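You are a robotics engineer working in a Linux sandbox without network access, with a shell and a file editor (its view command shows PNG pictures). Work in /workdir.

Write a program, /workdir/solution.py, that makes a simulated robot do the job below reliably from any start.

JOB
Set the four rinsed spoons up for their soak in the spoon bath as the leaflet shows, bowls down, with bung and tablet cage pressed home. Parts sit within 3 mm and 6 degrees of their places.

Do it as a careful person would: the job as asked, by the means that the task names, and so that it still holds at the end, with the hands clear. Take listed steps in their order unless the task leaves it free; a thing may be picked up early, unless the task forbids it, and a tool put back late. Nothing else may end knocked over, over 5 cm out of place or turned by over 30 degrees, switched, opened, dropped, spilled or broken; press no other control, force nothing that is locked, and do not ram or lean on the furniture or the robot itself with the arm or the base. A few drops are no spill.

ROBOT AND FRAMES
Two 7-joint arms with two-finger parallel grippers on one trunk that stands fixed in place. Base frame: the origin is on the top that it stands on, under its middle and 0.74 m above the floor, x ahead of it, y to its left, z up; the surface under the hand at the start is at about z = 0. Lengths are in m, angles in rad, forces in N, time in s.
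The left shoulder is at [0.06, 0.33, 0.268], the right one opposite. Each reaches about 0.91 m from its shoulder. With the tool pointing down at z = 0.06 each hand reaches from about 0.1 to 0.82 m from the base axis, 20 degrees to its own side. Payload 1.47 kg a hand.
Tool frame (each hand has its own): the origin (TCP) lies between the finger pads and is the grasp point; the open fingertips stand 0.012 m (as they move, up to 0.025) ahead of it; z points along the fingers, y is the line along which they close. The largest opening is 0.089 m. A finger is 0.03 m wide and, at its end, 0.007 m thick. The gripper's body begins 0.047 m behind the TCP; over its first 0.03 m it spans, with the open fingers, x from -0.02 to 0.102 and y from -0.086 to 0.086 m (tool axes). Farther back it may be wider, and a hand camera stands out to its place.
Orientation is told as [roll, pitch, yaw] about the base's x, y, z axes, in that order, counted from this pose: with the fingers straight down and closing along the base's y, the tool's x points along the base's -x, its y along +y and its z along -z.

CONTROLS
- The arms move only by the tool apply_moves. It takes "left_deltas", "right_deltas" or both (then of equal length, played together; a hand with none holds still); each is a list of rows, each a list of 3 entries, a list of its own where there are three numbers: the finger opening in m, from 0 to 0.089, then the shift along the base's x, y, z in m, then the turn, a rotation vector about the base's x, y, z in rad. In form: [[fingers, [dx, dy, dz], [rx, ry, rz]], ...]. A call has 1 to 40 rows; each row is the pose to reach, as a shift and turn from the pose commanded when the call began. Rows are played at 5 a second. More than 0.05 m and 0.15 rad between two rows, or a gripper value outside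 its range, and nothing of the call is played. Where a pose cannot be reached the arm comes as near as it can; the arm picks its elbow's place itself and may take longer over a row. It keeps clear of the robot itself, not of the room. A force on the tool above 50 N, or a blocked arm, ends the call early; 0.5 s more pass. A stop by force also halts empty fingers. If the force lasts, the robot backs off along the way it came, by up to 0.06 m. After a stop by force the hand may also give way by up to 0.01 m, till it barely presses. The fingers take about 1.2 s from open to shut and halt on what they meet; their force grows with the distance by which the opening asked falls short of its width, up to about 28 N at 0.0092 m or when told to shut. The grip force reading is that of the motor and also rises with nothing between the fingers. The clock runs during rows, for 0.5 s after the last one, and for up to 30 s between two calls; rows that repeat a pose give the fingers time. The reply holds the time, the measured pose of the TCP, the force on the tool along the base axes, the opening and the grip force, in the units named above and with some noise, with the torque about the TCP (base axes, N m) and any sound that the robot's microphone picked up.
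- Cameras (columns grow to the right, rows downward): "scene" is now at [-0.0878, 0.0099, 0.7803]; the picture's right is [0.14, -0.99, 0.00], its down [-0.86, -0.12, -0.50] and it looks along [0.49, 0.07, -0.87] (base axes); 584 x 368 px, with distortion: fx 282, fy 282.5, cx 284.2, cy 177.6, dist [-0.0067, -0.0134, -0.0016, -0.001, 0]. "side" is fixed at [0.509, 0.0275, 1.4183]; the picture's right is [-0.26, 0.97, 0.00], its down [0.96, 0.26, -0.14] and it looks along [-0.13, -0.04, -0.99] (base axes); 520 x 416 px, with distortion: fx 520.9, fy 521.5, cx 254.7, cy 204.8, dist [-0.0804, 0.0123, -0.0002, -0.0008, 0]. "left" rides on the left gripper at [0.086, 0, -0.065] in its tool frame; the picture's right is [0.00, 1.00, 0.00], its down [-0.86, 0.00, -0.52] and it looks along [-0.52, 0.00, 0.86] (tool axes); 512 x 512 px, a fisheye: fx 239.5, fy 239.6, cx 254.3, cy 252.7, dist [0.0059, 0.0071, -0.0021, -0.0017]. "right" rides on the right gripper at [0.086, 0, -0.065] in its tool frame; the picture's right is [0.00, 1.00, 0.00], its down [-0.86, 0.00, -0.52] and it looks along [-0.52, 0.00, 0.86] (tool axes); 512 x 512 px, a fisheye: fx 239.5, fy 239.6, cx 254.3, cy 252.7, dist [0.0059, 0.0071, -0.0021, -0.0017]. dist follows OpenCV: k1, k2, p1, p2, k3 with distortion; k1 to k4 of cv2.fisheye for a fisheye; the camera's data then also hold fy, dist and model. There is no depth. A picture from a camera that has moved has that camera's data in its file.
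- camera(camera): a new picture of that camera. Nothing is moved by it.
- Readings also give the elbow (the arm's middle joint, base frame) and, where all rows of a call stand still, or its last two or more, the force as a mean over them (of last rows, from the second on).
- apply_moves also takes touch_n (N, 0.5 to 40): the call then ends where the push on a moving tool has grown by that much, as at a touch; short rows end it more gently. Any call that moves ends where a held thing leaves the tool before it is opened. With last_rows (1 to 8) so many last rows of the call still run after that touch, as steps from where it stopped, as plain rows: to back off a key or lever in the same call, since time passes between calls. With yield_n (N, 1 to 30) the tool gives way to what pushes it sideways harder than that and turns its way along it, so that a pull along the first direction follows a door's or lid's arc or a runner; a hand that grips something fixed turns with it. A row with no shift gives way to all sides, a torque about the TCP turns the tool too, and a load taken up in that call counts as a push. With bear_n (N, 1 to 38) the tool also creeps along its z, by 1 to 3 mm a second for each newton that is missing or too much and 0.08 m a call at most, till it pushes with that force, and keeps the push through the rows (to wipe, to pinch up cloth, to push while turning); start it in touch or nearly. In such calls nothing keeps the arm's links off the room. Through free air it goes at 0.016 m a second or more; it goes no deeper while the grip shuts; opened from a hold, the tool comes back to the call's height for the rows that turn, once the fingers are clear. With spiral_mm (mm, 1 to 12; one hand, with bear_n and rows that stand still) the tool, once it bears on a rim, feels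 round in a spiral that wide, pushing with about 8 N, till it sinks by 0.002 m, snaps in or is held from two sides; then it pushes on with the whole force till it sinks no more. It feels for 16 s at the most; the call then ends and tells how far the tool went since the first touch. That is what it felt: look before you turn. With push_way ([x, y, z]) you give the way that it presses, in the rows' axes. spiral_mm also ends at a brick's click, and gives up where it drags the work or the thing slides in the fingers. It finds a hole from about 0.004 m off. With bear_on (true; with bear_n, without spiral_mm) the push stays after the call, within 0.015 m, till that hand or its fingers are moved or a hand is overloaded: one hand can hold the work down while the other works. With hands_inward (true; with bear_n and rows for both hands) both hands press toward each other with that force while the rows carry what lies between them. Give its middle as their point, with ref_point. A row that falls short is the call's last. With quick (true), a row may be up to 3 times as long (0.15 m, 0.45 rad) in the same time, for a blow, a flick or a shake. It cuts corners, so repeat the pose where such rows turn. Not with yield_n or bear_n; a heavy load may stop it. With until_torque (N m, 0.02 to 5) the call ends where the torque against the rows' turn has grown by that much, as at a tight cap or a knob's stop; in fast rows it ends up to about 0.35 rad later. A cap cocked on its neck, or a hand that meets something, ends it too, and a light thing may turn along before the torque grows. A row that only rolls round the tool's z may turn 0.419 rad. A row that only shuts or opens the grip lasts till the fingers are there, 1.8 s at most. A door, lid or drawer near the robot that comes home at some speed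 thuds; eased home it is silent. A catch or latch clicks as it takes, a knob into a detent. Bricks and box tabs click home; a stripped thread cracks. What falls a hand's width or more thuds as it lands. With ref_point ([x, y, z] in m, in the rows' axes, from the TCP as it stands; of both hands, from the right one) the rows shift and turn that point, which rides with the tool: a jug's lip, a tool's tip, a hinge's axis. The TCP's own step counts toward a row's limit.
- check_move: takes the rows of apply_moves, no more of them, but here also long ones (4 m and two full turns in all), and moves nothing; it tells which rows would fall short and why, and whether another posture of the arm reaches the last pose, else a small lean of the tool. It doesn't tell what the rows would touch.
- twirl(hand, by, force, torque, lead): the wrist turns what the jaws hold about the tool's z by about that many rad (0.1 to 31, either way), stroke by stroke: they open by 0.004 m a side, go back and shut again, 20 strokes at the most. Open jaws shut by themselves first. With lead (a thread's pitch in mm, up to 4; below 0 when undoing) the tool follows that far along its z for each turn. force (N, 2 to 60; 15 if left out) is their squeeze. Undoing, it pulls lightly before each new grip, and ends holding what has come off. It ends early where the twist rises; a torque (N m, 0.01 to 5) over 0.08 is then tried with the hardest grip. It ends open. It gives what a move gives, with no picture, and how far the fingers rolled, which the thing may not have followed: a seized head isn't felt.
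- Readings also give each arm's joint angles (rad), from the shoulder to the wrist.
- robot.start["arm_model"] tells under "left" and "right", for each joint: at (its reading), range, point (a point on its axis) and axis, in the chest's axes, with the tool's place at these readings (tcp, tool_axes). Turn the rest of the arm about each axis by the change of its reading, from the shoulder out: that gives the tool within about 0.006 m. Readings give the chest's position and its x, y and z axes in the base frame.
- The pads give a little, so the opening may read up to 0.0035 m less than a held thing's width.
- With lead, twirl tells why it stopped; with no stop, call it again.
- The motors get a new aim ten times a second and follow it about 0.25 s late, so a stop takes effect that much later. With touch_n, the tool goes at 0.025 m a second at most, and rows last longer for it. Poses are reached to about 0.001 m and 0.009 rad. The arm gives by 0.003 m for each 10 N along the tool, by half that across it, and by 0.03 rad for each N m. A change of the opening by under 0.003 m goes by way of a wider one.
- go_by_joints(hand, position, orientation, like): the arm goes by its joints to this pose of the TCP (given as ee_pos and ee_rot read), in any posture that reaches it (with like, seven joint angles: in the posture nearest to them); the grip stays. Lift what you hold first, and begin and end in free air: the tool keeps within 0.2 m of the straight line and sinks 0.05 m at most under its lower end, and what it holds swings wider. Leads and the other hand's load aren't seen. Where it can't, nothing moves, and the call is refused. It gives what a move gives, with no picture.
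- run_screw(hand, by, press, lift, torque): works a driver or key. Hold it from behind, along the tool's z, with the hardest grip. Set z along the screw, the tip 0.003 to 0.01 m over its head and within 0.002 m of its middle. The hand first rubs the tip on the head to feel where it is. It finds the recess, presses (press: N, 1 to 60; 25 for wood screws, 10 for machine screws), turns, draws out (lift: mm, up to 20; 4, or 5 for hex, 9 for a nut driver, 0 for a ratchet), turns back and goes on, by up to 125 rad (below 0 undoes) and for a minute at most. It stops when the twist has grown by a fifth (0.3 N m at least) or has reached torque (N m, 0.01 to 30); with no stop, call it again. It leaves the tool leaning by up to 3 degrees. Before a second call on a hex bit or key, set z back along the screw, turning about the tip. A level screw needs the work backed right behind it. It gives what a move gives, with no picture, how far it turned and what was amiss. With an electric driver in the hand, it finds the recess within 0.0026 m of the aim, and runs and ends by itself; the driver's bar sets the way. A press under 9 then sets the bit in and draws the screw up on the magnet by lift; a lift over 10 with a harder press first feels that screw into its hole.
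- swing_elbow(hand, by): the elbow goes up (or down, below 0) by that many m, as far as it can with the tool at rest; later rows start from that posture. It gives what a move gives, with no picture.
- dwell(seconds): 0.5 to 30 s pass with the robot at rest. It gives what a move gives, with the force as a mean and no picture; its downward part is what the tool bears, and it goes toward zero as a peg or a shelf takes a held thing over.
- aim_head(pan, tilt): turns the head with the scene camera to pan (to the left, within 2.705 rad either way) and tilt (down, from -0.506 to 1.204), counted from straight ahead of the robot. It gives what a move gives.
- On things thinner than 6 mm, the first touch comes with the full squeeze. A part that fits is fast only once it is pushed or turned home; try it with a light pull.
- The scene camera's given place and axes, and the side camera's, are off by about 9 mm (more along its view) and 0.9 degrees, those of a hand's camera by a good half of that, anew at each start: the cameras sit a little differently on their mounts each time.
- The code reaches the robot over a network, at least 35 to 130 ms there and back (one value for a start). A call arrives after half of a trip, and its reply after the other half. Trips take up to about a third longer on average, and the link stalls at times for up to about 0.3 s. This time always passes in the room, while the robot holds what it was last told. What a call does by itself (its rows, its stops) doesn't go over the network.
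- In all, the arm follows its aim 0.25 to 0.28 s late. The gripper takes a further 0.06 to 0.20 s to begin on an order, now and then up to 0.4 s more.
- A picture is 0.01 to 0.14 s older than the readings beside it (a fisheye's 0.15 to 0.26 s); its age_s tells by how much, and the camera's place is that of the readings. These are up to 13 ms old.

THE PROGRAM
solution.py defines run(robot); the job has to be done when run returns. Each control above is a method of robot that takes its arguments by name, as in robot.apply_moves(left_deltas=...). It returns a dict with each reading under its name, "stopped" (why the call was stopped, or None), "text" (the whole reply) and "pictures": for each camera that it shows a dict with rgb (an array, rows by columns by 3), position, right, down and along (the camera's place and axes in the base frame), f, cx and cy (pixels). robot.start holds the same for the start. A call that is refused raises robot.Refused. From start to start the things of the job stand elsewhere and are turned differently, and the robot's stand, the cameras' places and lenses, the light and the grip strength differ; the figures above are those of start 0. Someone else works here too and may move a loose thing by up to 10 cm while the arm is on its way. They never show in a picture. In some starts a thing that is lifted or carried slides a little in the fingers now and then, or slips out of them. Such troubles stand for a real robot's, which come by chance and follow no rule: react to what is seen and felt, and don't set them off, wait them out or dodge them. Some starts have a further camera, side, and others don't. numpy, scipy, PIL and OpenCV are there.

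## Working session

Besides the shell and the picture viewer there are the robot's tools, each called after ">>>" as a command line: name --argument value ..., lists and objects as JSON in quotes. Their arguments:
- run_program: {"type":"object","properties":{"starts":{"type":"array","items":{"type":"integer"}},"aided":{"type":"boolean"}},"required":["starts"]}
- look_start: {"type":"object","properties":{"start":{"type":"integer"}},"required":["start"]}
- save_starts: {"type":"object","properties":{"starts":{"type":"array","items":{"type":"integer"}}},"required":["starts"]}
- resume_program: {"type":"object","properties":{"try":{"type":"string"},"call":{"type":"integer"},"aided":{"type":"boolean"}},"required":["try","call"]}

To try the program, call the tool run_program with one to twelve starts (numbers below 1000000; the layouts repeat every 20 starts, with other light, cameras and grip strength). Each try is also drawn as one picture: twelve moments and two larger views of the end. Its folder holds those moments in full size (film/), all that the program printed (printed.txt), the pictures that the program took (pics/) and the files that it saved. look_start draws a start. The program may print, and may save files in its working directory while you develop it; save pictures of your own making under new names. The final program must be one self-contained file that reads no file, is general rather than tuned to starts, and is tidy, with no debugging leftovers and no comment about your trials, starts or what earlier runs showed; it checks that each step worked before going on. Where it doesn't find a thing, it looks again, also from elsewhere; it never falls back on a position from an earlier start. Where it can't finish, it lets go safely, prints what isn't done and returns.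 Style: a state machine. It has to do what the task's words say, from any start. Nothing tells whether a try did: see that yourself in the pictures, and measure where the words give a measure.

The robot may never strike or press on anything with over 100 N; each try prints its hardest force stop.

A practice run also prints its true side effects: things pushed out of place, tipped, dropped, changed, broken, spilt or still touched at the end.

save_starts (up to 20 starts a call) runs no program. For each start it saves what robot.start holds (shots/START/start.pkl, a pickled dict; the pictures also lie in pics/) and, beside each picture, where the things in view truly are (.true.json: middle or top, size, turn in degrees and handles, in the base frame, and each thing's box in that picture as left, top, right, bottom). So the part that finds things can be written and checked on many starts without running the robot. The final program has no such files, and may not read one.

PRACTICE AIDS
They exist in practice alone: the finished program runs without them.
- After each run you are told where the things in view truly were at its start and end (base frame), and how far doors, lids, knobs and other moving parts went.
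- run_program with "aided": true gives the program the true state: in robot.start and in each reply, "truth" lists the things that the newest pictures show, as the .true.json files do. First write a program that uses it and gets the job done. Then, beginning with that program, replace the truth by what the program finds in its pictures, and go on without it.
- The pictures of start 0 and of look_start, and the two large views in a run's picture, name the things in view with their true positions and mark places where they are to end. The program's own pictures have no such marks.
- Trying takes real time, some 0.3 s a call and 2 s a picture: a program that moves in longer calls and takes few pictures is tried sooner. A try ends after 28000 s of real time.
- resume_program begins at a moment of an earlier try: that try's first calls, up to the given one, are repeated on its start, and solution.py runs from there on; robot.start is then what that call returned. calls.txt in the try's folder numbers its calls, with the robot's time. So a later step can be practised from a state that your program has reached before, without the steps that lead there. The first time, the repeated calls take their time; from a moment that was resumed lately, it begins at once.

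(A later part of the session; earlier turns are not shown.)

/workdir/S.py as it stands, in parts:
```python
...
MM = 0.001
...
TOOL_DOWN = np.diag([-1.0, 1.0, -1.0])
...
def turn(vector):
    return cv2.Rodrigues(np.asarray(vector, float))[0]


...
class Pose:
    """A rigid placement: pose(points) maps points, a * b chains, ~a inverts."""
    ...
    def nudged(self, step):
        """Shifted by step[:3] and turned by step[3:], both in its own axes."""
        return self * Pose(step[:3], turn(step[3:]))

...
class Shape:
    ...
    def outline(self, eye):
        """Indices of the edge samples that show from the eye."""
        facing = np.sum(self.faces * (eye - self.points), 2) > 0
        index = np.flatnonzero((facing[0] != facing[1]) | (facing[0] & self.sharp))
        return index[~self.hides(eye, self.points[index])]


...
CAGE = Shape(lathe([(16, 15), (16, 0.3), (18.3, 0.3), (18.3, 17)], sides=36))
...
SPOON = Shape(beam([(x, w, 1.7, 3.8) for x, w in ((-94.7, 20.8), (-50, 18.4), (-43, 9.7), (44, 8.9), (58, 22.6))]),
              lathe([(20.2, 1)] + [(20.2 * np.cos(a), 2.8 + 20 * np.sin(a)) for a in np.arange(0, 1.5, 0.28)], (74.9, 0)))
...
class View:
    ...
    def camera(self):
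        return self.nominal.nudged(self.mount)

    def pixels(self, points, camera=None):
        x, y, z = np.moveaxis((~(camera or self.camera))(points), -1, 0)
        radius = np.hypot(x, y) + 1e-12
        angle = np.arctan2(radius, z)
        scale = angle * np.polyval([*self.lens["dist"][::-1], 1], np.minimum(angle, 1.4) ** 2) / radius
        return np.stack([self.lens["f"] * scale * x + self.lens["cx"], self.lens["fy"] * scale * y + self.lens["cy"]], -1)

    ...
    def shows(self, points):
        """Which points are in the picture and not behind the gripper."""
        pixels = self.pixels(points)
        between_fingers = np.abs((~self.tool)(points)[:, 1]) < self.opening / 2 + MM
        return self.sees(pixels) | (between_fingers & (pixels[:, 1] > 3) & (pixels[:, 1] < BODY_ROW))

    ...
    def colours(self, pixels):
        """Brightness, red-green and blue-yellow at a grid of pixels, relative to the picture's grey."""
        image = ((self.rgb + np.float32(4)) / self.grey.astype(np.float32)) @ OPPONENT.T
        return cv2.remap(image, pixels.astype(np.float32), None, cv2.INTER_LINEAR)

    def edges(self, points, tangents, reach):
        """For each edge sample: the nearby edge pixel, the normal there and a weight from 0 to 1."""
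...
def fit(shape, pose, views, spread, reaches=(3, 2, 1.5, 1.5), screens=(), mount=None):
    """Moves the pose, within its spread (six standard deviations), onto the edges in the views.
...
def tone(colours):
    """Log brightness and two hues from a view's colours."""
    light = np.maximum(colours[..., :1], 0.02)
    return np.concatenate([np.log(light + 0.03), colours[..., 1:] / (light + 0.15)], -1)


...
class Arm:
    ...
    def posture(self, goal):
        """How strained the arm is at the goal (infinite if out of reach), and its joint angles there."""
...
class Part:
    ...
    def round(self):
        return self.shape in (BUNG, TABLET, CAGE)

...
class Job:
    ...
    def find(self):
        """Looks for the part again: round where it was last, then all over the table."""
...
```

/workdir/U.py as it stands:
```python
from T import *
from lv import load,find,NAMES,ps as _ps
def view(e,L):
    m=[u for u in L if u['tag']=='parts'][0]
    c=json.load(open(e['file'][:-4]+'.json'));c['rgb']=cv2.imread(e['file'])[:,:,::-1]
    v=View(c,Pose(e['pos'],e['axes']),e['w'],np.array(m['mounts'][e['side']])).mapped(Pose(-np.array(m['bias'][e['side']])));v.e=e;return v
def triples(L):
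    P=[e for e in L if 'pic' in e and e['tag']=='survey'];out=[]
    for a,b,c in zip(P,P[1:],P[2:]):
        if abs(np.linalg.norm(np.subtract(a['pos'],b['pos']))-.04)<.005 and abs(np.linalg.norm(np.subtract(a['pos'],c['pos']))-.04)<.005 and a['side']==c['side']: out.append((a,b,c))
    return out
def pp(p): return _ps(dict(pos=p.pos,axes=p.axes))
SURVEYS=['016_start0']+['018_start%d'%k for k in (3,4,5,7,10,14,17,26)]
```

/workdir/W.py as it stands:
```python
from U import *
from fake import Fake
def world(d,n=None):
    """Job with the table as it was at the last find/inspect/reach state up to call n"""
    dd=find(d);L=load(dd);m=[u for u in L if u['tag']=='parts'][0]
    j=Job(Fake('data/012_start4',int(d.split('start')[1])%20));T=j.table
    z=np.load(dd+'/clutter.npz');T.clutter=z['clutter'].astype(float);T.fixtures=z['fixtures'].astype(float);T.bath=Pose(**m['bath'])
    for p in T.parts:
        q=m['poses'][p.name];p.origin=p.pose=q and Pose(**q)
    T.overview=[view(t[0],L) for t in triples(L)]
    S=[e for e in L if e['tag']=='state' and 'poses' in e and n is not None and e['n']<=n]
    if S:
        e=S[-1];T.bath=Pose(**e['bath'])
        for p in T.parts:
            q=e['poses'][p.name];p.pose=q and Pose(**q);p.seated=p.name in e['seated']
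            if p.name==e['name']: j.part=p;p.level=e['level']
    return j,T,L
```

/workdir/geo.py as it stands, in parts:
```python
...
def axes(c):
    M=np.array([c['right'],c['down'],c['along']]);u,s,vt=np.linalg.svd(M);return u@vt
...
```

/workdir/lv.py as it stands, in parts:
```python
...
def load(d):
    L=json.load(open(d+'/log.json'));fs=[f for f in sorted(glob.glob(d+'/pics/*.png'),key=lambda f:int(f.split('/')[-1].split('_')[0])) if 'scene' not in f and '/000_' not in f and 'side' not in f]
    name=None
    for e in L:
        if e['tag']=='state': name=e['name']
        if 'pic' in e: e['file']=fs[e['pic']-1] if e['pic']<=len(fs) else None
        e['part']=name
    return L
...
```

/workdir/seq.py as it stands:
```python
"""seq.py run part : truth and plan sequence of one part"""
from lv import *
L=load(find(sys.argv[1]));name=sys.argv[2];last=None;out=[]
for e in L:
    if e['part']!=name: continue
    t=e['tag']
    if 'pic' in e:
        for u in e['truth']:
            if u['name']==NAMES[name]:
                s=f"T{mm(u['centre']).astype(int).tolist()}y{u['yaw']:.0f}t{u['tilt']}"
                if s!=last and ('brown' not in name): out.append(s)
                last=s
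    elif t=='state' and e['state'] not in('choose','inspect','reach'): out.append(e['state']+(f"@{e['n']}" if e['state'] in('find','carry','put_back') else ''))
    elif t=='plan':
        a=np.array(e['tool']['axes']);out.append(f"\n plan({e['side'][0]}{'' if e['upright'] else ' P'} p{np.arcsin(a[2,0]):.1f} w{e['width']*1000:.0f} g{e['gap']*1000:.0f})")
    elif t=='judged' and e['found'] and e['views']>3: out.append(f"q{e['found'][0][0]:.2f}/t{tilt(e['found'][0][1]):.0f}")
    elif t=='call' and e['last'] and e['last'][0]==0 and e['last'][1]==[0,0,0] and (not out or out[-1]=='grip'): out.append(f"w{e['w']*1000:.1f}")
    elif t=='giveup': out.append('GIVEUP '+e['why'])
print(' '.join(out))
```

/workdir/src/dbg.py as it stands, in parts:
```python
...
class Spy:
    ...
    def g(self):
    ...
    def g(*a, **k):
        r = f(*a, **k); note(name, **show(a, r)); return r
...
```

View /workdir/pics/a.png

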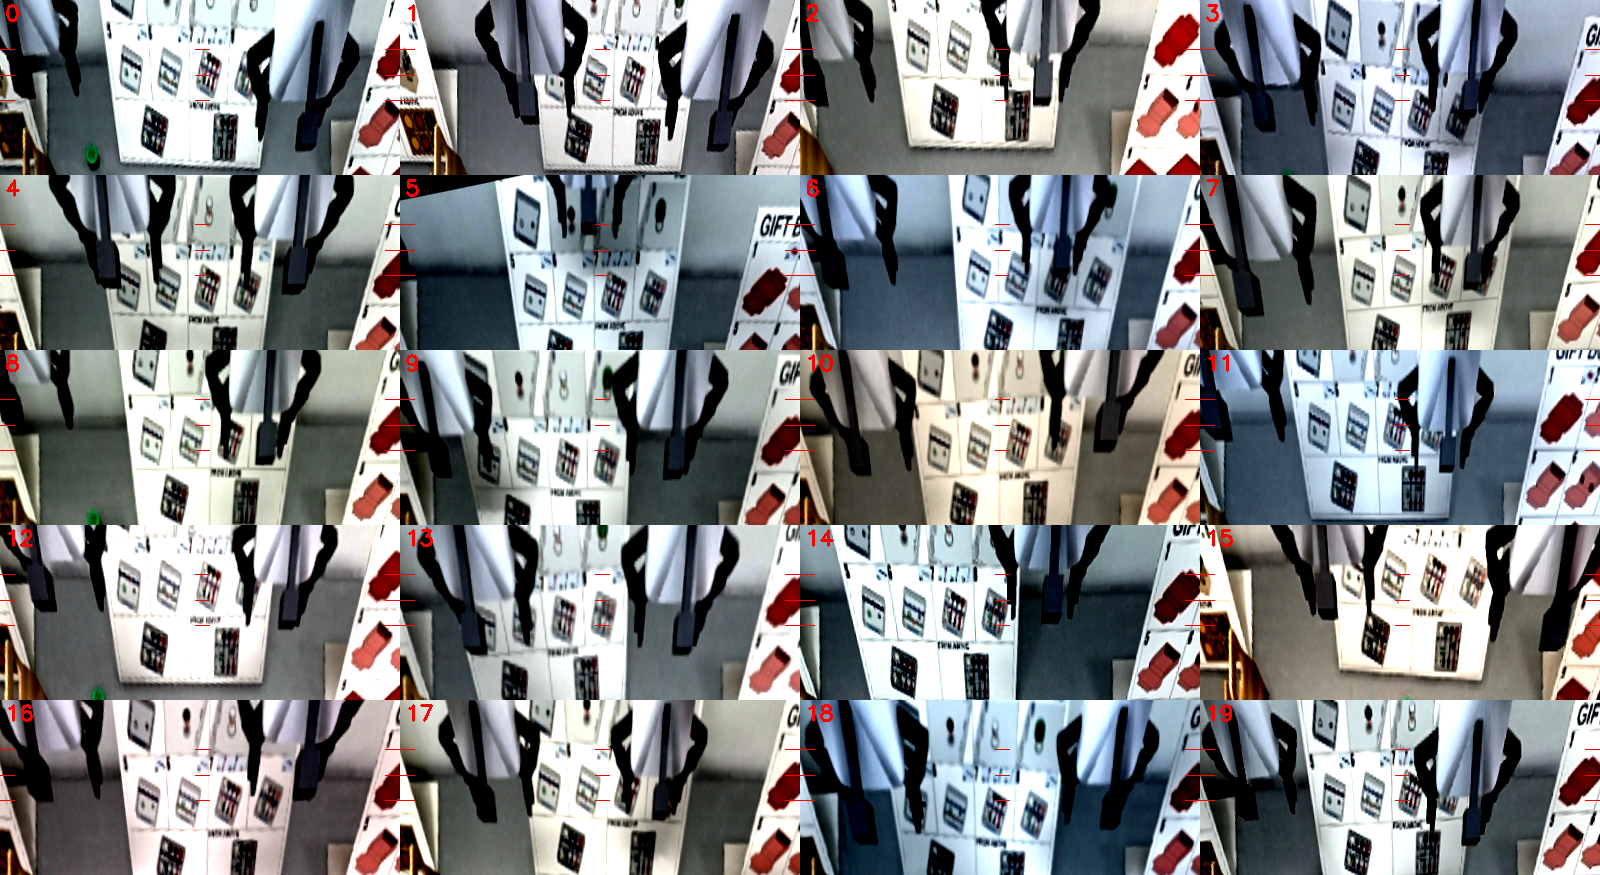

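```bash
cd /workdir && python3 seq.py 020_start3 "blue comb" | cut -c1-240; python3 lv.py 020_start3 2225 2262 | cut -c1-170
```

```text
 plan(l p0.0 w5 g9) T[284, 180, 21]y0t0 grip w4.9 carry@1060 put_back@1062 dropped find@1062 T[282, 152, 11]y-1t118 q0.93/t120 
 plan(l P p-0.5 w32 g-5) grip withdraw find@1105 T[282, 152, 11]y-1t120 q0.58/t122 
 plan(r P p0.6 w31 g-5) grip withdraw find@1154 T[282, 151, 10]y0t118 q0.42/t86 q0.41/t86 q0.46/t108 
 plan(l P p-0.0 w34 g19) grip w0.1 withdraw find@1367 q0.36/t67 q0.42/t107 
 plan(r P p0.9 w34 g-10) 
 plan(r P p-0.5 w34 g-11) withdraw find@1571 q0.40/t85 q0.33/t120 q0.36/t106 
 plan(l P p0.9 w34 g-31) 
 plan(l P p0.9 w34 g-31) 
 plan(r P p-0.5 w34 g-6) 
 plan(l P p0.0 w34 g-7) grip w15.3 put_back@1806 dropped find@1807 T[288, 149, 17]y-1t180 q0.49/t1 q0.48/t1 q0.46/t1 q0.23/t1 
 plan(l P p-0.2 w5 g2) grip w4.9 offer take_over T[360, -35, 314]y90t180 carry@2056 align T[281, 29, 98]y-92t178 T[281, 31, 80]y-92t178 feel missed carry@2068 put_back@2073 find@2081 T[450, 157, 17]y-90t180 q0.53/t1 q0.65/t0 GIVEUP the blue
2225 check every row is in reach
2226 apply r t3496 [265.7 -69.1 386.5] [0.52, -0.6, 0.0] w22.8 [ 1.5 -0.1  0.1]
2226 == take_over white comb 
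2228 pic 336 l | spoon bat [244.  27.  26.] y-91.0 t0 f0 | white com [330.  -3. 292.] y0.0 t44 f222
2229 apply r t3498 [265.7 -69.2 386.5] [0.52, -0.6, 0.0] w22.8 [ 0.3  0.  -0.5] {'touch_n': 5}
2231 pic 337 r | spoon bat [244.  27.  26.] y-91.0 t0 f0 | white com [330.  -3. 292.] y0.0 t44 f222
   refine white comb [337.6   5.9 279.7] y-0.1 t44.6 0.46
2232 apply r t3502 [296.1 -39.1 342.4] [0.54, -0.59, 0.0] w22.8 [ 0.5 -0.3  0.1] {'touch_n': 5}
2234 pic 338 r | spoon bat [244.  27.  26.] y-91.0 t0 f0 | white com [330.  -3. 292.] y0.0 t44 f222
   refine white comb [337.7   6.  279.8] y-0.2 t44.8 0.45
2235 apply r t3504 [298.5 -36.1 338.9] [0.54, -0.59, 0.0] w22.8 [ 0.1  0.6 -0.6]
2236 apply r t3508 [320.  -13.4 306.8] [0.54, -0.59, 0.0] w22.8 [ 0.3 -0.3 -0.2] {'touch_n': 4}
2237 apply r t3509 [320.  -13.5 306.7] [0.54, -0.59, 0.0] w5.3 [ 1.2 -1.2  0.4]
2238 apply r t3510 [320.  -13.5 306.7] [0.54, -0.59, 0.0] w4.6 [-0.7  1.   0.4]
2239 apply l t3511 [399.8  14.7 352.4] [0.95, 0.49, 2.95] w52.0 [0.1 0.4 0.4]
2240 apply l t3514 [390.4  83.4 393.4] [0.95, 0.49, 2.95] w52.0 [-0.5 -0.1  0.3]
2241 apply l t3516 [387.8 222.  393.4] [0.95, 0.49, 2.95] w52.0 [ 0.3 -0.5 -0.6]
2242 go_by l t3518 [300.2 499.7 359. ] [0.0, -0.0, 1.9] w52.0 [-0.1 -0.1  1.2]
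2243 refused it found no way there; nothing moved
2243 == carry white comb 
2244 apply r t3519 [320.  -13.5 306.7] [0.54, -0.59, 0.0] w4.6 [-0.2  0.2 -0.2]
2245 check every row is in reach
2246 check right hand would fall short: row 25, 26 (row 25: joint 5, 6 at its end
2247 check right hand would fall short: row 25, 26 (row 25: joint 5, 6 at its end
2248 check right hand would fall short: row 25, 26 (row 25: joint 5, 6 at its end
2249 refused it found no way there; nothing moved
2250 refused it found no way there; nothing moved
2251 check every row is in reach
2252 check right hand would fall short: row 13, 14, 15, 16, 17, 18, 19, 20, 21, 2
2253 check right hand would fall short: row 13, 14, 15, 16, 17, 18, 19, 20, 21, 2
2254 check right hand would fall short: row 13, 14, 15, 16, 17, 18, 19, 20, 21, 2
2255 refused it found no way there; nothing moved
2256 refused it found no way there; nothing moved
2256 == put_back white comb 
2257 apply r t3522 [320.  -13.5 306.7] [0.54, -0.59, 0.0] w4.6 [-0.3 -0.1  0. ]
2258 check right hand would fall short: row 1 (row 1: the arm is stretched; short
2259 check right hand would fall short: row 15, 16, 17, 18, 19, 20, 21, 22, 23, 2
2260 check right hand would fall short: row 15, 16, 17, 18, 19, 20, 21, 22, 23, 2
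2261 check right hand would fall short: row 15, 16, 17, 18, 19, 20, 21, 22, 23, 2
2262 refused it found no way there; nothing moved
```

```bash
cd /workdir && cat > tmp_a.py <<'E'
from W import *
L=load(find('020_start3'))
for e in L:
    if e['tag']=='call' and e['side']=='right' and 2200<e['n']<2240: print(e['n'],e['call'],np.array(e['q']))
    if e['tag']=='check' and e['n'] in(2246,2252,2258): print(e['text'][:400])
for d in ('020_start4','020_start7','020_start3','020_start14','020_start17','020_start5'):
    L=load(find(d));print(d,[(e['n']) for e in L if e['tag']=='refused'][:30])
    for i,e in enumerate(L):
        if e['tag']=='state' and e['state']=='take_over':
            c=[u for u in L[:i] if u['tag']=='call']
            print('  ',e['n'],[np.array([u for u in c if u['side']==s][-1]['q']) for s in('left','right')])
j,T,L=world('020_start3',1105)
print(j.arms[1].model['range'].T)
P=[e for e in L if 'pic' in e and 1062<e['n']<1155]
ims=[enh(cv2.imread(e['file'])) for e in P]
print(len(ims));cv2.imwrite('pics/a.png',np.vstack([np.hstack([ims[i] for i in (0,3,4)]),np.hstack([ims[i] for i in (5,6,7)])]))
E
python3 tmp_a.py
```

```text
2201 apply_moves [-1.2 -0.6  2.3  1.7  0.6  1.1 -1.9]
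2204 apply_moves [-1.2 -0.6  2.2  1.7  0.6  1.1 -1.9]
2205 go_by_joints [-0.6 -0.6 -0.   2.2 -0.   1.5 -1.8]
2224 go_by_joints [-0.2 -0.9 -0.   2.4 -2.4 -1.2 -0.5]
2226 apply_moves [-0.3 -0.9  0.5  2.3 -2.2 -1.1 -0.2]
2229 apply_moves [-0.3 -0.9  0.5  2.3 -2.2 -1.1 -0.2]
2232 apply_moves [-0.3 -0.8  0.6  2.3 -2.2 -0.9 -0.3]
2235 apply_moves [-0.3 -0.8  0.6  2.3 -2.1 -0.9 -0.3]
2236 apply_moves [-0.3 -0.6  0.7  2.4 -2.1 -0.8 -0.3]
2237 apply_moves [-0.3 -0.6  0.7  2.4 -2.1 -0.8 -0.3]
2238 apply_moves [-0.3 -0.6  0.7  2.4 -2.1 -0.8 -0.3]
right hand would fall short: row 25, 26 (row 25: joint 5, 6 at its end (1 is at the shoulder); short by 0.002 m and 0.087 rad; another posture of the arm reaches the last pose)
right hand would fall short: row 13, 14, 15, 16, 17, 18, 19, 20, 21, 22, 23, 24, 25, 26, 27, 28, 29, 30, 31 (row 13: joint 6 at its end (1 is at the shoulder); short by 0.001 m and 0.07 rad; another posture of the arm reaches the last pose)
right hand would fall short: row 1 (row 1: the arm is stretched; short by 0.066 m and 0.332 rad; another posture of the arm reaches the last pose)
020_start4 [616, 622, 623]
   599 [array([ 1.5, -0.8, -0.9,  2.5,  0.4,  0.5, -0.2]), array([-0.3, -0.9,  0.5,  2.3, -2.2, -1.1, -0.2])]
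   1005 [array([ 1.5, -0.8, -1.1,  2.6,  1.6,  0.7, -1.5]), array([-0.4, -0.4,  0.2,  2.8,  1.4,  1.8, -1.4])]
020_start7 []
   779 [array([ 1.1, -0.7, -0.2,  2.9, -0. , -0.1, -1.7]), array([ 0.2,  0. ,  0.2,  1.5,  0.5,  1.7, -0.1])]
020_start3 [476, 1552, 1553, 1565, 2243, 2249, 2250, 2255, 2256, 2262, 2263, 2268, 2269, 2274, 2275, 2280, 2281, 2286, 2287, 2292, 2293, 2298, 2303, 2304, 2310, 2311, 2316, 2317, 2322, 2323]
   2039 [array([ 0.8, -0.4, -0.1,  2.2,  0.1,  1.2,  2.2]), array([ 0.4, -0.2,  0.3,  1.6,  0. ,  1.7,  2.3])]
   2226 [array([ 1.5, -0.8, -0.9,  2.5,  0.4,  0.4, -0.1]), array([-0.3, -0.9,  0.5,  2.3, -2.2, -1.1, -0.2])]
020_start14 [747, 748, 755, 756, 763, 764, 770, 771, 778, 779, 785, 786, 932, 933, 938, 939, 944, 945]
020_start17 []
020_start5 []
[[-3.1 -2.  -3.1 -0.1 -3.1 -1.7 -3.1]
 [ 3.1  2.1  3.1  3.2  3.1  3.1  3.1]]
16
```

View /workdir/pics/a.png

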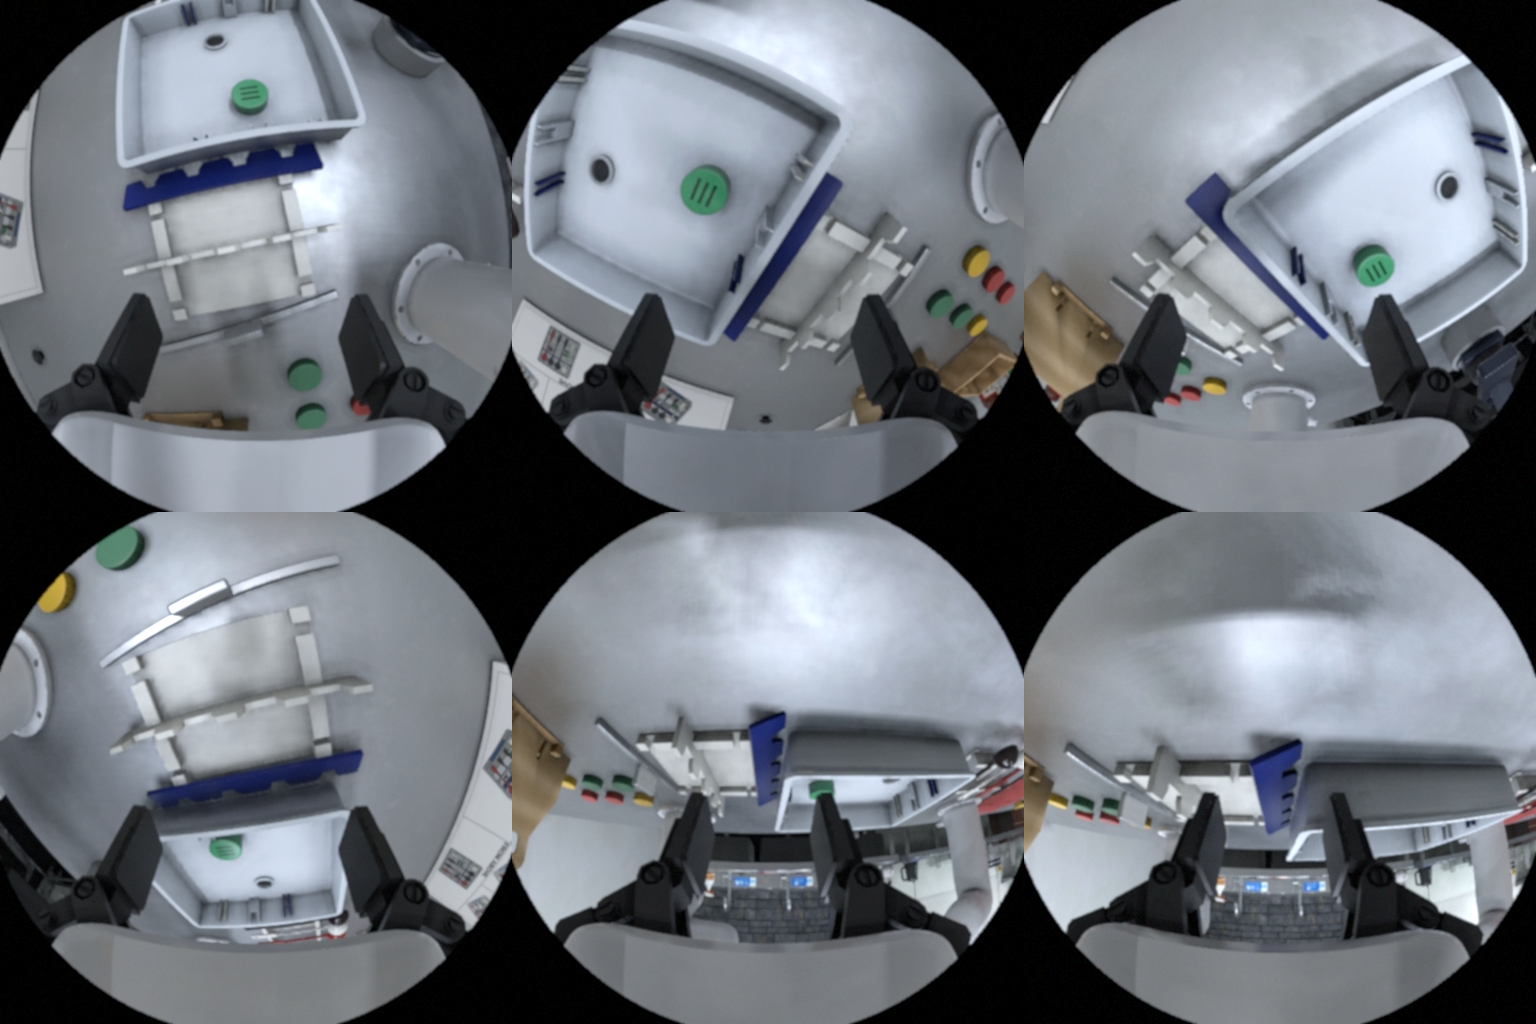

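```bash
cd /workdir && cat > tmp_a.py <<'E'
from W import *
j,T,L=world('020_start3',1105)
for d in ('020_start3','020_start4','020_start7','020_start14','020_start17','020_start5'):
  L=load(find(d))
  for e in L:
    if e['tag']=='call' and e['call']=='go_by_joints' and not e['stop']:
        a=j.arms[e['side']=='right'];g=Pose(e['goal'],Rotation.from_euler('xyz',e['gori']).as_matrix()@TOOL_DOWN)
        s,q=a.posture(g)
        if q is not None and np.abs(q-e['q']).max()>0.8: print(d,e['n'],e['side'],g.pos,round(s,1),q,np.array(e['q']))
E
python3 tmp_a.py; grep -E "^ *(746|747|748|931|932|933)\b" data/020_start14/calls.txt | cut -c1-400; python3 lv.py 020_start14 740 750 | cut -c1-200
```

```text
020_start3 2224 right [ 0.3 -0.2  0.4] 1.2 [ 0.6 -1.5 -0.2  2.8  0.   1.1 -2.8] [-0.2 -0.9 -0.   2.4 -2.4 -1.2 -0.5]
020_start4 597 right [ 0.3 -0.2  0.4] 1.2 [ 0.6 -1.5 -0.2  2.7  0.   1.1 -2.8] [-0.3 -0.8  0.   2.4 -2.4 -1.2 -0.6]
020_start4 1002 left [0.4 0.  0.4] 1.8 [ 1.9 -1.5 -1.3  2.8  0.3 -0.  -0.6] [ 1.5 -0.8 -1.1  2.6  1.6  0.7 -1.5]
746 940.0 s apply_moves
747 940.4 s check_move
748 940.7 s check_move
931 1167.0 s apply_moves
932 1169.2 s apply_moves
933 1172.3 s apply_moves
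740 apply r t930 [395.1 315.9  27.1] [0.0, -0.2, 0.08] w36.4 [-0.9 -0.2  2.6]
740 == put_back tablet cage 
741 apply r t931 [377.3 313.5 111.5] [0.0, -0.2, 0.08] w36.4 [ 0.1  0.1 -0.7]
742 check right hand would fall short: row 1 (row 1: joint 7 at its end (1 is at
743 check right hand would fall short: row 5, 6, 7, 8, 9, 36, 37, 38, 39, 40 (ro
744 check right hand would fall short: row 5, 6, 7, 8, 9, 10, 11, 35, 36, 37, 38
745 check right hand would fall short: row 36, 37, 38, 39, 40 (row 36: joint 7 a
746 apply r t940 [354.5 310.6 260.9] [0.0, -0.2, 0.08] w36.4 [ 0.4 -0.9  0.7] right hand out of reach, approached as far as the arm can: row 6 (row 6: the arm is stretc
747 refused it found no way there; nothing moved
748 refused it found no way there; nothing moved
749 check right hand would fall short: row 1 (row 1: joint 7 at its end (1 is at
750 check right hand would fall short: row 1, 2, 3, 4, 5, 6, 35, 36, 37, 38, 39,
```

```bash
cd /workdir && cat > t_dome.py <<'E'
from W import *
import copy
def only(shape,keep):
    s=copy.copy(shape);s.points,s.tangents,s.faces,s.sharp=s.points[keep],s.tangents[keep],s.faces[:,keep],s.sharp[keep];return s
DOME=only(SPOON,SPOON.points[:,2]>6*MM)
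FLIP=Pose([0,0,5.5*MM],turn(np.pi*X))
def dome(pose,views):
    tot=[0,0]
    for v in views:
        i=DOME.outline((~pose)(v.camera.pos));i=i[v.shows(pose(DOME.points[i]))]
        if len(i)<3: continue
        pts=pose(DOME.points[i]);f,n,w=v.edges(pts,DOME.tangents[i]@pose.axes.T,2.5);e=np.sum((f-v.pixels(pts))*n,1)
        tot[0]+=np.sum(w*np.exp(-(e/1.3)**2));tot[1]+=len(i)
    return tot[0]/(tot[1]+3),tot[1]
for d in sorted(glob.glob('data/02*')+glob.glob('data/018*')):
    L=load(d);P=[];line=''
    for e in L:
        if e['tag']=='state' and e['state'] in('find','reach','release','align'): P=[];st=e['state']
        if 'pic' in e: P.append(e)
        if 'spoon' not in str(e['part']) or not P: continue
        if e['tag']=='judged' and e['views']>3: pose=Pose(**e['found'][0][1]);Q=P[-e['views']:]
        elif e['tag']=='refine' and e['name']==e['part'] and (st=='release' and len(P)==1 or st=='reach' and len(P)==2): pose=Pose(**e['pose']);Q=P
        else: continue
        ts=[u for u in P[-1]['truth'] if u['name']==NAMES[e['part']]]
        if not ts: continue
        t=min(ts,key=lambda u:np.linalg.norm(np.subtract(u['centre'],pose.pos)));ok=(t['tilt']>90)==(pose.axes[2,2]>0)
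        if st!='find' and ok and d[5:8]=='018' and 'white' not in e['part']: continue
        V=[view(q,L) for q in Q];a,b=dome(pose,V),dome(pose*FLIP,V)
        if not ok: a,b=b,a
        line+=f" {e['part'].split()[-2][0]}{st[:3]}{'' if ok else '*'}{'u' if t['tilt']>90 else 'd'} {a[0]:.2f}/{b[0]:.2f}"
    print(d[5:],line)
E
python3 t_dome.py
```

```text
018_start10  wreau 0.43/0.00 wrelu 0.47/0.00
018_start14  wreau 0.75/0.36 wrelu 0.73/0.26
018_start17 
018_start26  wreau 0.42/0.00 wreau 0.42/0.00 wrelu 0.57/0.00
018_start3  wreau 0.45/0.00 wrelu 0.21/0.00
018_start4 
018_start5 
018_start7  wreau 0.32/0.00 wrelu 0.26/0.00
020_start14  wreau 0.76/0.28 wrelu 0.72/0.28 breau 0.83/0.37 bfinu 0.82/0.30 breau 0.52/0.00 brelu 0.68/0.00 breau 0.56/0.00 brelu 0.59/0.00 rreau 0.55/0.00 rrelu 0.61/0.00
020_start17  wreau 0.40/0.00 wfin*d 0.20/0.38 wrea*d 0.43/0.09 wrel*d 0.42/0.25 breau 0.82/0.39 bfin*d 0.79/0.45 brea*d 0.68/0.21 brel*d 0.49/0.30 breau 0.51/0.00 brelu 0.55/0.00 rreau 0.55/0.00 rrelu 0.47/0.00
020_start3 
020_start4  wreau 0.30/0.00 wfin*d 0.35/0.20 wrea*d 0.00/0.34 wfin*d 0.36/0.28 wrea*d 0.00/0.37 wfind 0.30/0.32 wread 0.22/0.13 wfinu 0.59/0.39 wreau 0.74/0.44 wfinu 0.69/0.53 wreau 0.27/0.00 wfinu 0.58/0.58 wreau 0.66/0.45 wfinu 0.70/0.54 breau 0.53/0.00 brelu 0.58/0.00 breau 0.52/0.00 brelu 0.56/0.00 rreau 0.55/0.00 rrelu 0.45/0.00
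020_start5  wreau 0.38/0.00 wrelu 0.15/0.00 breau 0.53/0.00 bfinu 0.82/0.39 breau 0.57/0.41 brelu 0.69/0.40 breau 0.57/0.00 brelu 0.60/0.00 rreau 0.54/0.00 rrelu 0.51/0.00
020_start7  wreau 0.33/0.00 wrelu 0.18/0.00 breau 0.54/0.00 brelu 0.41/0.00 breau 0.50/0.00 brelu 0.50/0.00 rreau 0.52/0.00 rfin*d 0.54/0.37 rrea*d 0.00/0.38 rrel*d 0.00/0.50
```

```bash
cd /workdir && cat > t_cage.py <<'E'
from W import *
def slots(pose,views,z):
    grid=np.array([[[x,y,z] for x in np.arange(-3,4)*3.25] for y in range(-6,7,3)])*MM
    poses=[pose.nudged([0,0,0,0,0,yaw]) for yaw in np.radians(np.arange(0,180,1.5))]
    points=np.array([p(grid) for p in poses]).reshape(-1,7,3);stripes=np.array([1,-2,2,-2,2,-2,1])/6
    C=np.array([(tone(v.colours(v.pixels(points)))[...,0]@stripes).reshape(len(poses),-1).mean(1) for v in views if v.shows(pose(grid[2])).all()] or [np.zeros(len(poses))])
    b=np.argmax(C.sum(0));return C[:,b]
ims=[]
for d in sorted(glob.glob('data/02*')):
    L=load(d);P=[]
    for e in L:
        if e['tag']=='state' and e['state'] in('find','reach','release','align'): P=[];st=e['state']
        if 'pic' in e: P.append(e)
        if e['part']!='tablet cage' or not P: continue
        if e['tag']=='judged' and e['views']>3: pose=Pose(**e['found'][0][1]);Q=P[-e['views']:]
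        elif e['tag']=='refine' and e['name']==e['part'] and (st=='reach' and len(P)==2) and '14' in d: pose=Pose(**e['pose']);Q=P
        else: continue
        ts=[u for u in P[-1]['truth'] if u['name']=='tablet cage']
        if not ts: continue
        V=[view(q,L) for q in Q];c=pose(CAGE.middle)
        if np.linalg.norm(c-ts[0]['centre'])>.01: continue
        f=0 if c[2]<0.012 else .006
        up=Pose([c[0],c[1],f]);dn=Pose([c[0],c[1],f+.017],turn(np.pi*X))
        (up,a),(dn,b)=[fit(CAGE,p,V,[3*MM,3*MM,MM,.003,.003,.03],(4,3,2,1.5)) for p in(up,dn)]
        print(d[9:],P[-1]['n'],st,ts[0]['tilt'],f'{a:.2f} {b:.2f}',(100*slots(up,V,17)).round(),(100*slots(dn,V,15)).round())
        if len(ims)<24 and len(V)>3 and (ts[0]['tilt']==0 or len(ims)<12):
            for v in V[:6]:
                u=v.pixels(c).astype(int);ims.append(cv2.resize(cv2.getRectSubPix(enh(np.ascontiguousarray(v.rgb[:,:,::-1])),(70,70),tuple(map(float,u))),(210,210),interpolation=cv2.INTER_CUBIC))
cv2.imwrite('pics/a.png',np.vstack([np.hstack(ims[i:i+6]) for i in range(0,len(ims)-5,6)]))
E
python3 t_cage.py
```

```text
start14 178 reach 0 0.78 0.54 [67. 35.] [ 46. -19.]
start14 225 find 180 0.52 0.48 [-2. -4. -2.  8. -1. -3.] [-0.  1. -1. -0.  2.  5.]
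start14 264 find 180 0.70 0.55 [-9. -4. -1.  8. -4. -2.] [ 1. -0.  0.  3.  0.  2.]
start14 326 find 180 0.45 0.48 [-1. -3. -0. 13. -2. -5.] [ 0. -1.  0.  0.  1.  2.]
start14 371 find 180 0.65 0.49 [-1. -3. -1.  9. -0. -1.] [-1. -1. -1.  2. -0.  3.]
start14 407 find 180 0.54 0.49 [-3. 12. -1. -4.] [ 0. -1.  3. -0.  4.]
start14 478 find 180 0.61 0.48 [-1. -2. -1. 14. -1. -2.] [-1. -2. -2.  4. -4.  4.]
start14 526 find 180 0.52 0.43 [ 6. -3. -0. -1.  8.] [-2. -1. -1. -3.  7.]
start14 578 find 180 0.53 0.44 [-1. -2. -3. 15. -2.  4.] [-1. -1. -0. -1. -2.  6.]
start14 622 find 180 0.63 0.47 [-1. -1. -1. -1. 14. -3.] [-1. -1. -2.  4. -1.  1.]
start14 671 find 180 0.53 0.43 [-2. -5. 11.  1.  6.] [-2. -1. -4. -1. -1.  2.]
start14 720 find 180 0.49 0.43 [ 9. -3. -2. -1.  8.] [-2. -2. -2. -3.  6.]
start14 736 reach 180 0.65 0.56 [9. 4.] [0. 2.]
start14 842 find 180 0.61 0.58 [-2. -2. -2. 12. -1. -2.] [ 1. -1. -1. -3. -2.  3.]
start14 894 find 180 0.57 0.54 [-2. -3. -4. -0. 15.  6.] [-0. -2. -1. -2. -6.  1.]
start14 923 reach 180 0.59 0.61 [-0.  3.] [14.  9.]
start14 981 find 0 0.60 0.43 [66. 62. 61.  9. 19.] [ 2.  0.  4.  3. -0.]
start14 992 reach 0 0.76 0.55 [23. 62.] [-2. 20.]
start17 756 find 0 0.72 0.51 [51. 18. 64. 44. 31. 52.] [-13.   3.  38. -16.   8.   8.]
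start5 844 find 0 0.76 0.53 [39. 40.  8. 53. 20. 32.] [ 4.  4. -2. -2. -6.  2.]
```

View /workdir/pics/a.png

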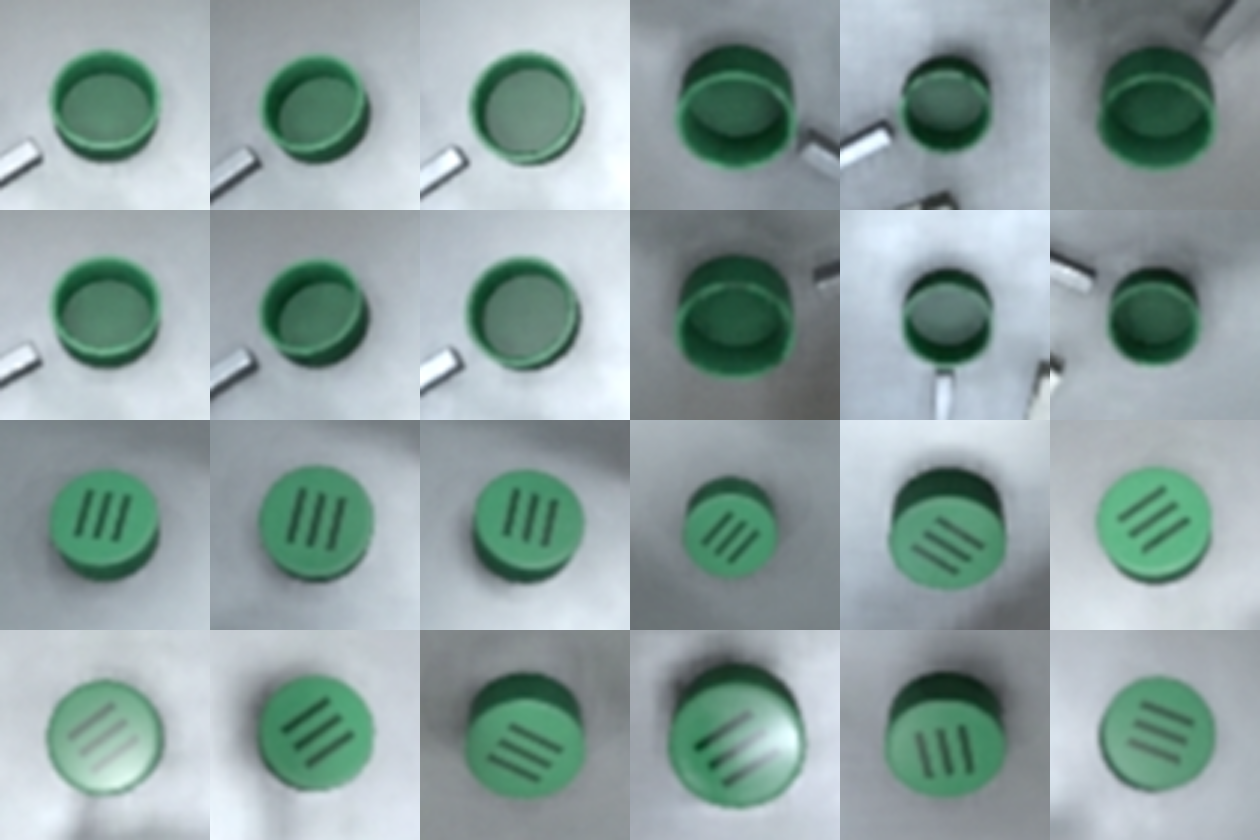

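```bash
cd /workdir && cat > tmp_a.py <<'E'
from lv import *
R=[]
for d in sorted(glob.glob('data/020*')):
    L=load(d);last={};m=[u for u in L if u['tag']=='parts'][0]
    for e in L:
        if e['tag']!='call': continue
        p=last.get(e['side'])
        if p and e['call']=='apply_moves' and not e['stop'] and not p['stop'] and np.linalg.norm(e['F'])<2.5 and np.linalg.norm(e['last'][2])<.05:
            R.append([np.linalg.norm(e['last'][1]),*(np.subtract(e['pos'],p['pos'])-e['last'][1]),'touch_n' in e['opt']])
        last[e['side']]=e
R=np.array(R);R[:,:4]*=1000
np.set_printoptions(precision=2)
for a,b in((0,.01),(.01,1),(1,2.5),(2.5,5),(5,12),(12,30),(30,80),(80,500)):
    k=(R[:,0]>=a)&(R[:,0]<b);print(a,b,k.sum(),R[k,1:4].std(0),np.percentile(np.abs(R[k,3]),95).round(2))
E
python3 tmp_a.py
```

```text
0 0.01 214 [0.2  0.18 0.22] 0.44
0.01 1 15 [0.38 0.35 0.5 ] 0.88
1 2.5 15 [0.78 0.71 0.7 ] 1.35
2.5 5 61 [0.53 0.56 0.57] 1.16
5 12 105 [0.52 0.54 0.45] 0.88
12 30 201 [0.63 0.74 0.84] 1.34
30 80 874 [1.99 2.34 1.01] 1.97
80 500 800 [12.02  2.44 19.18] 3.11
```

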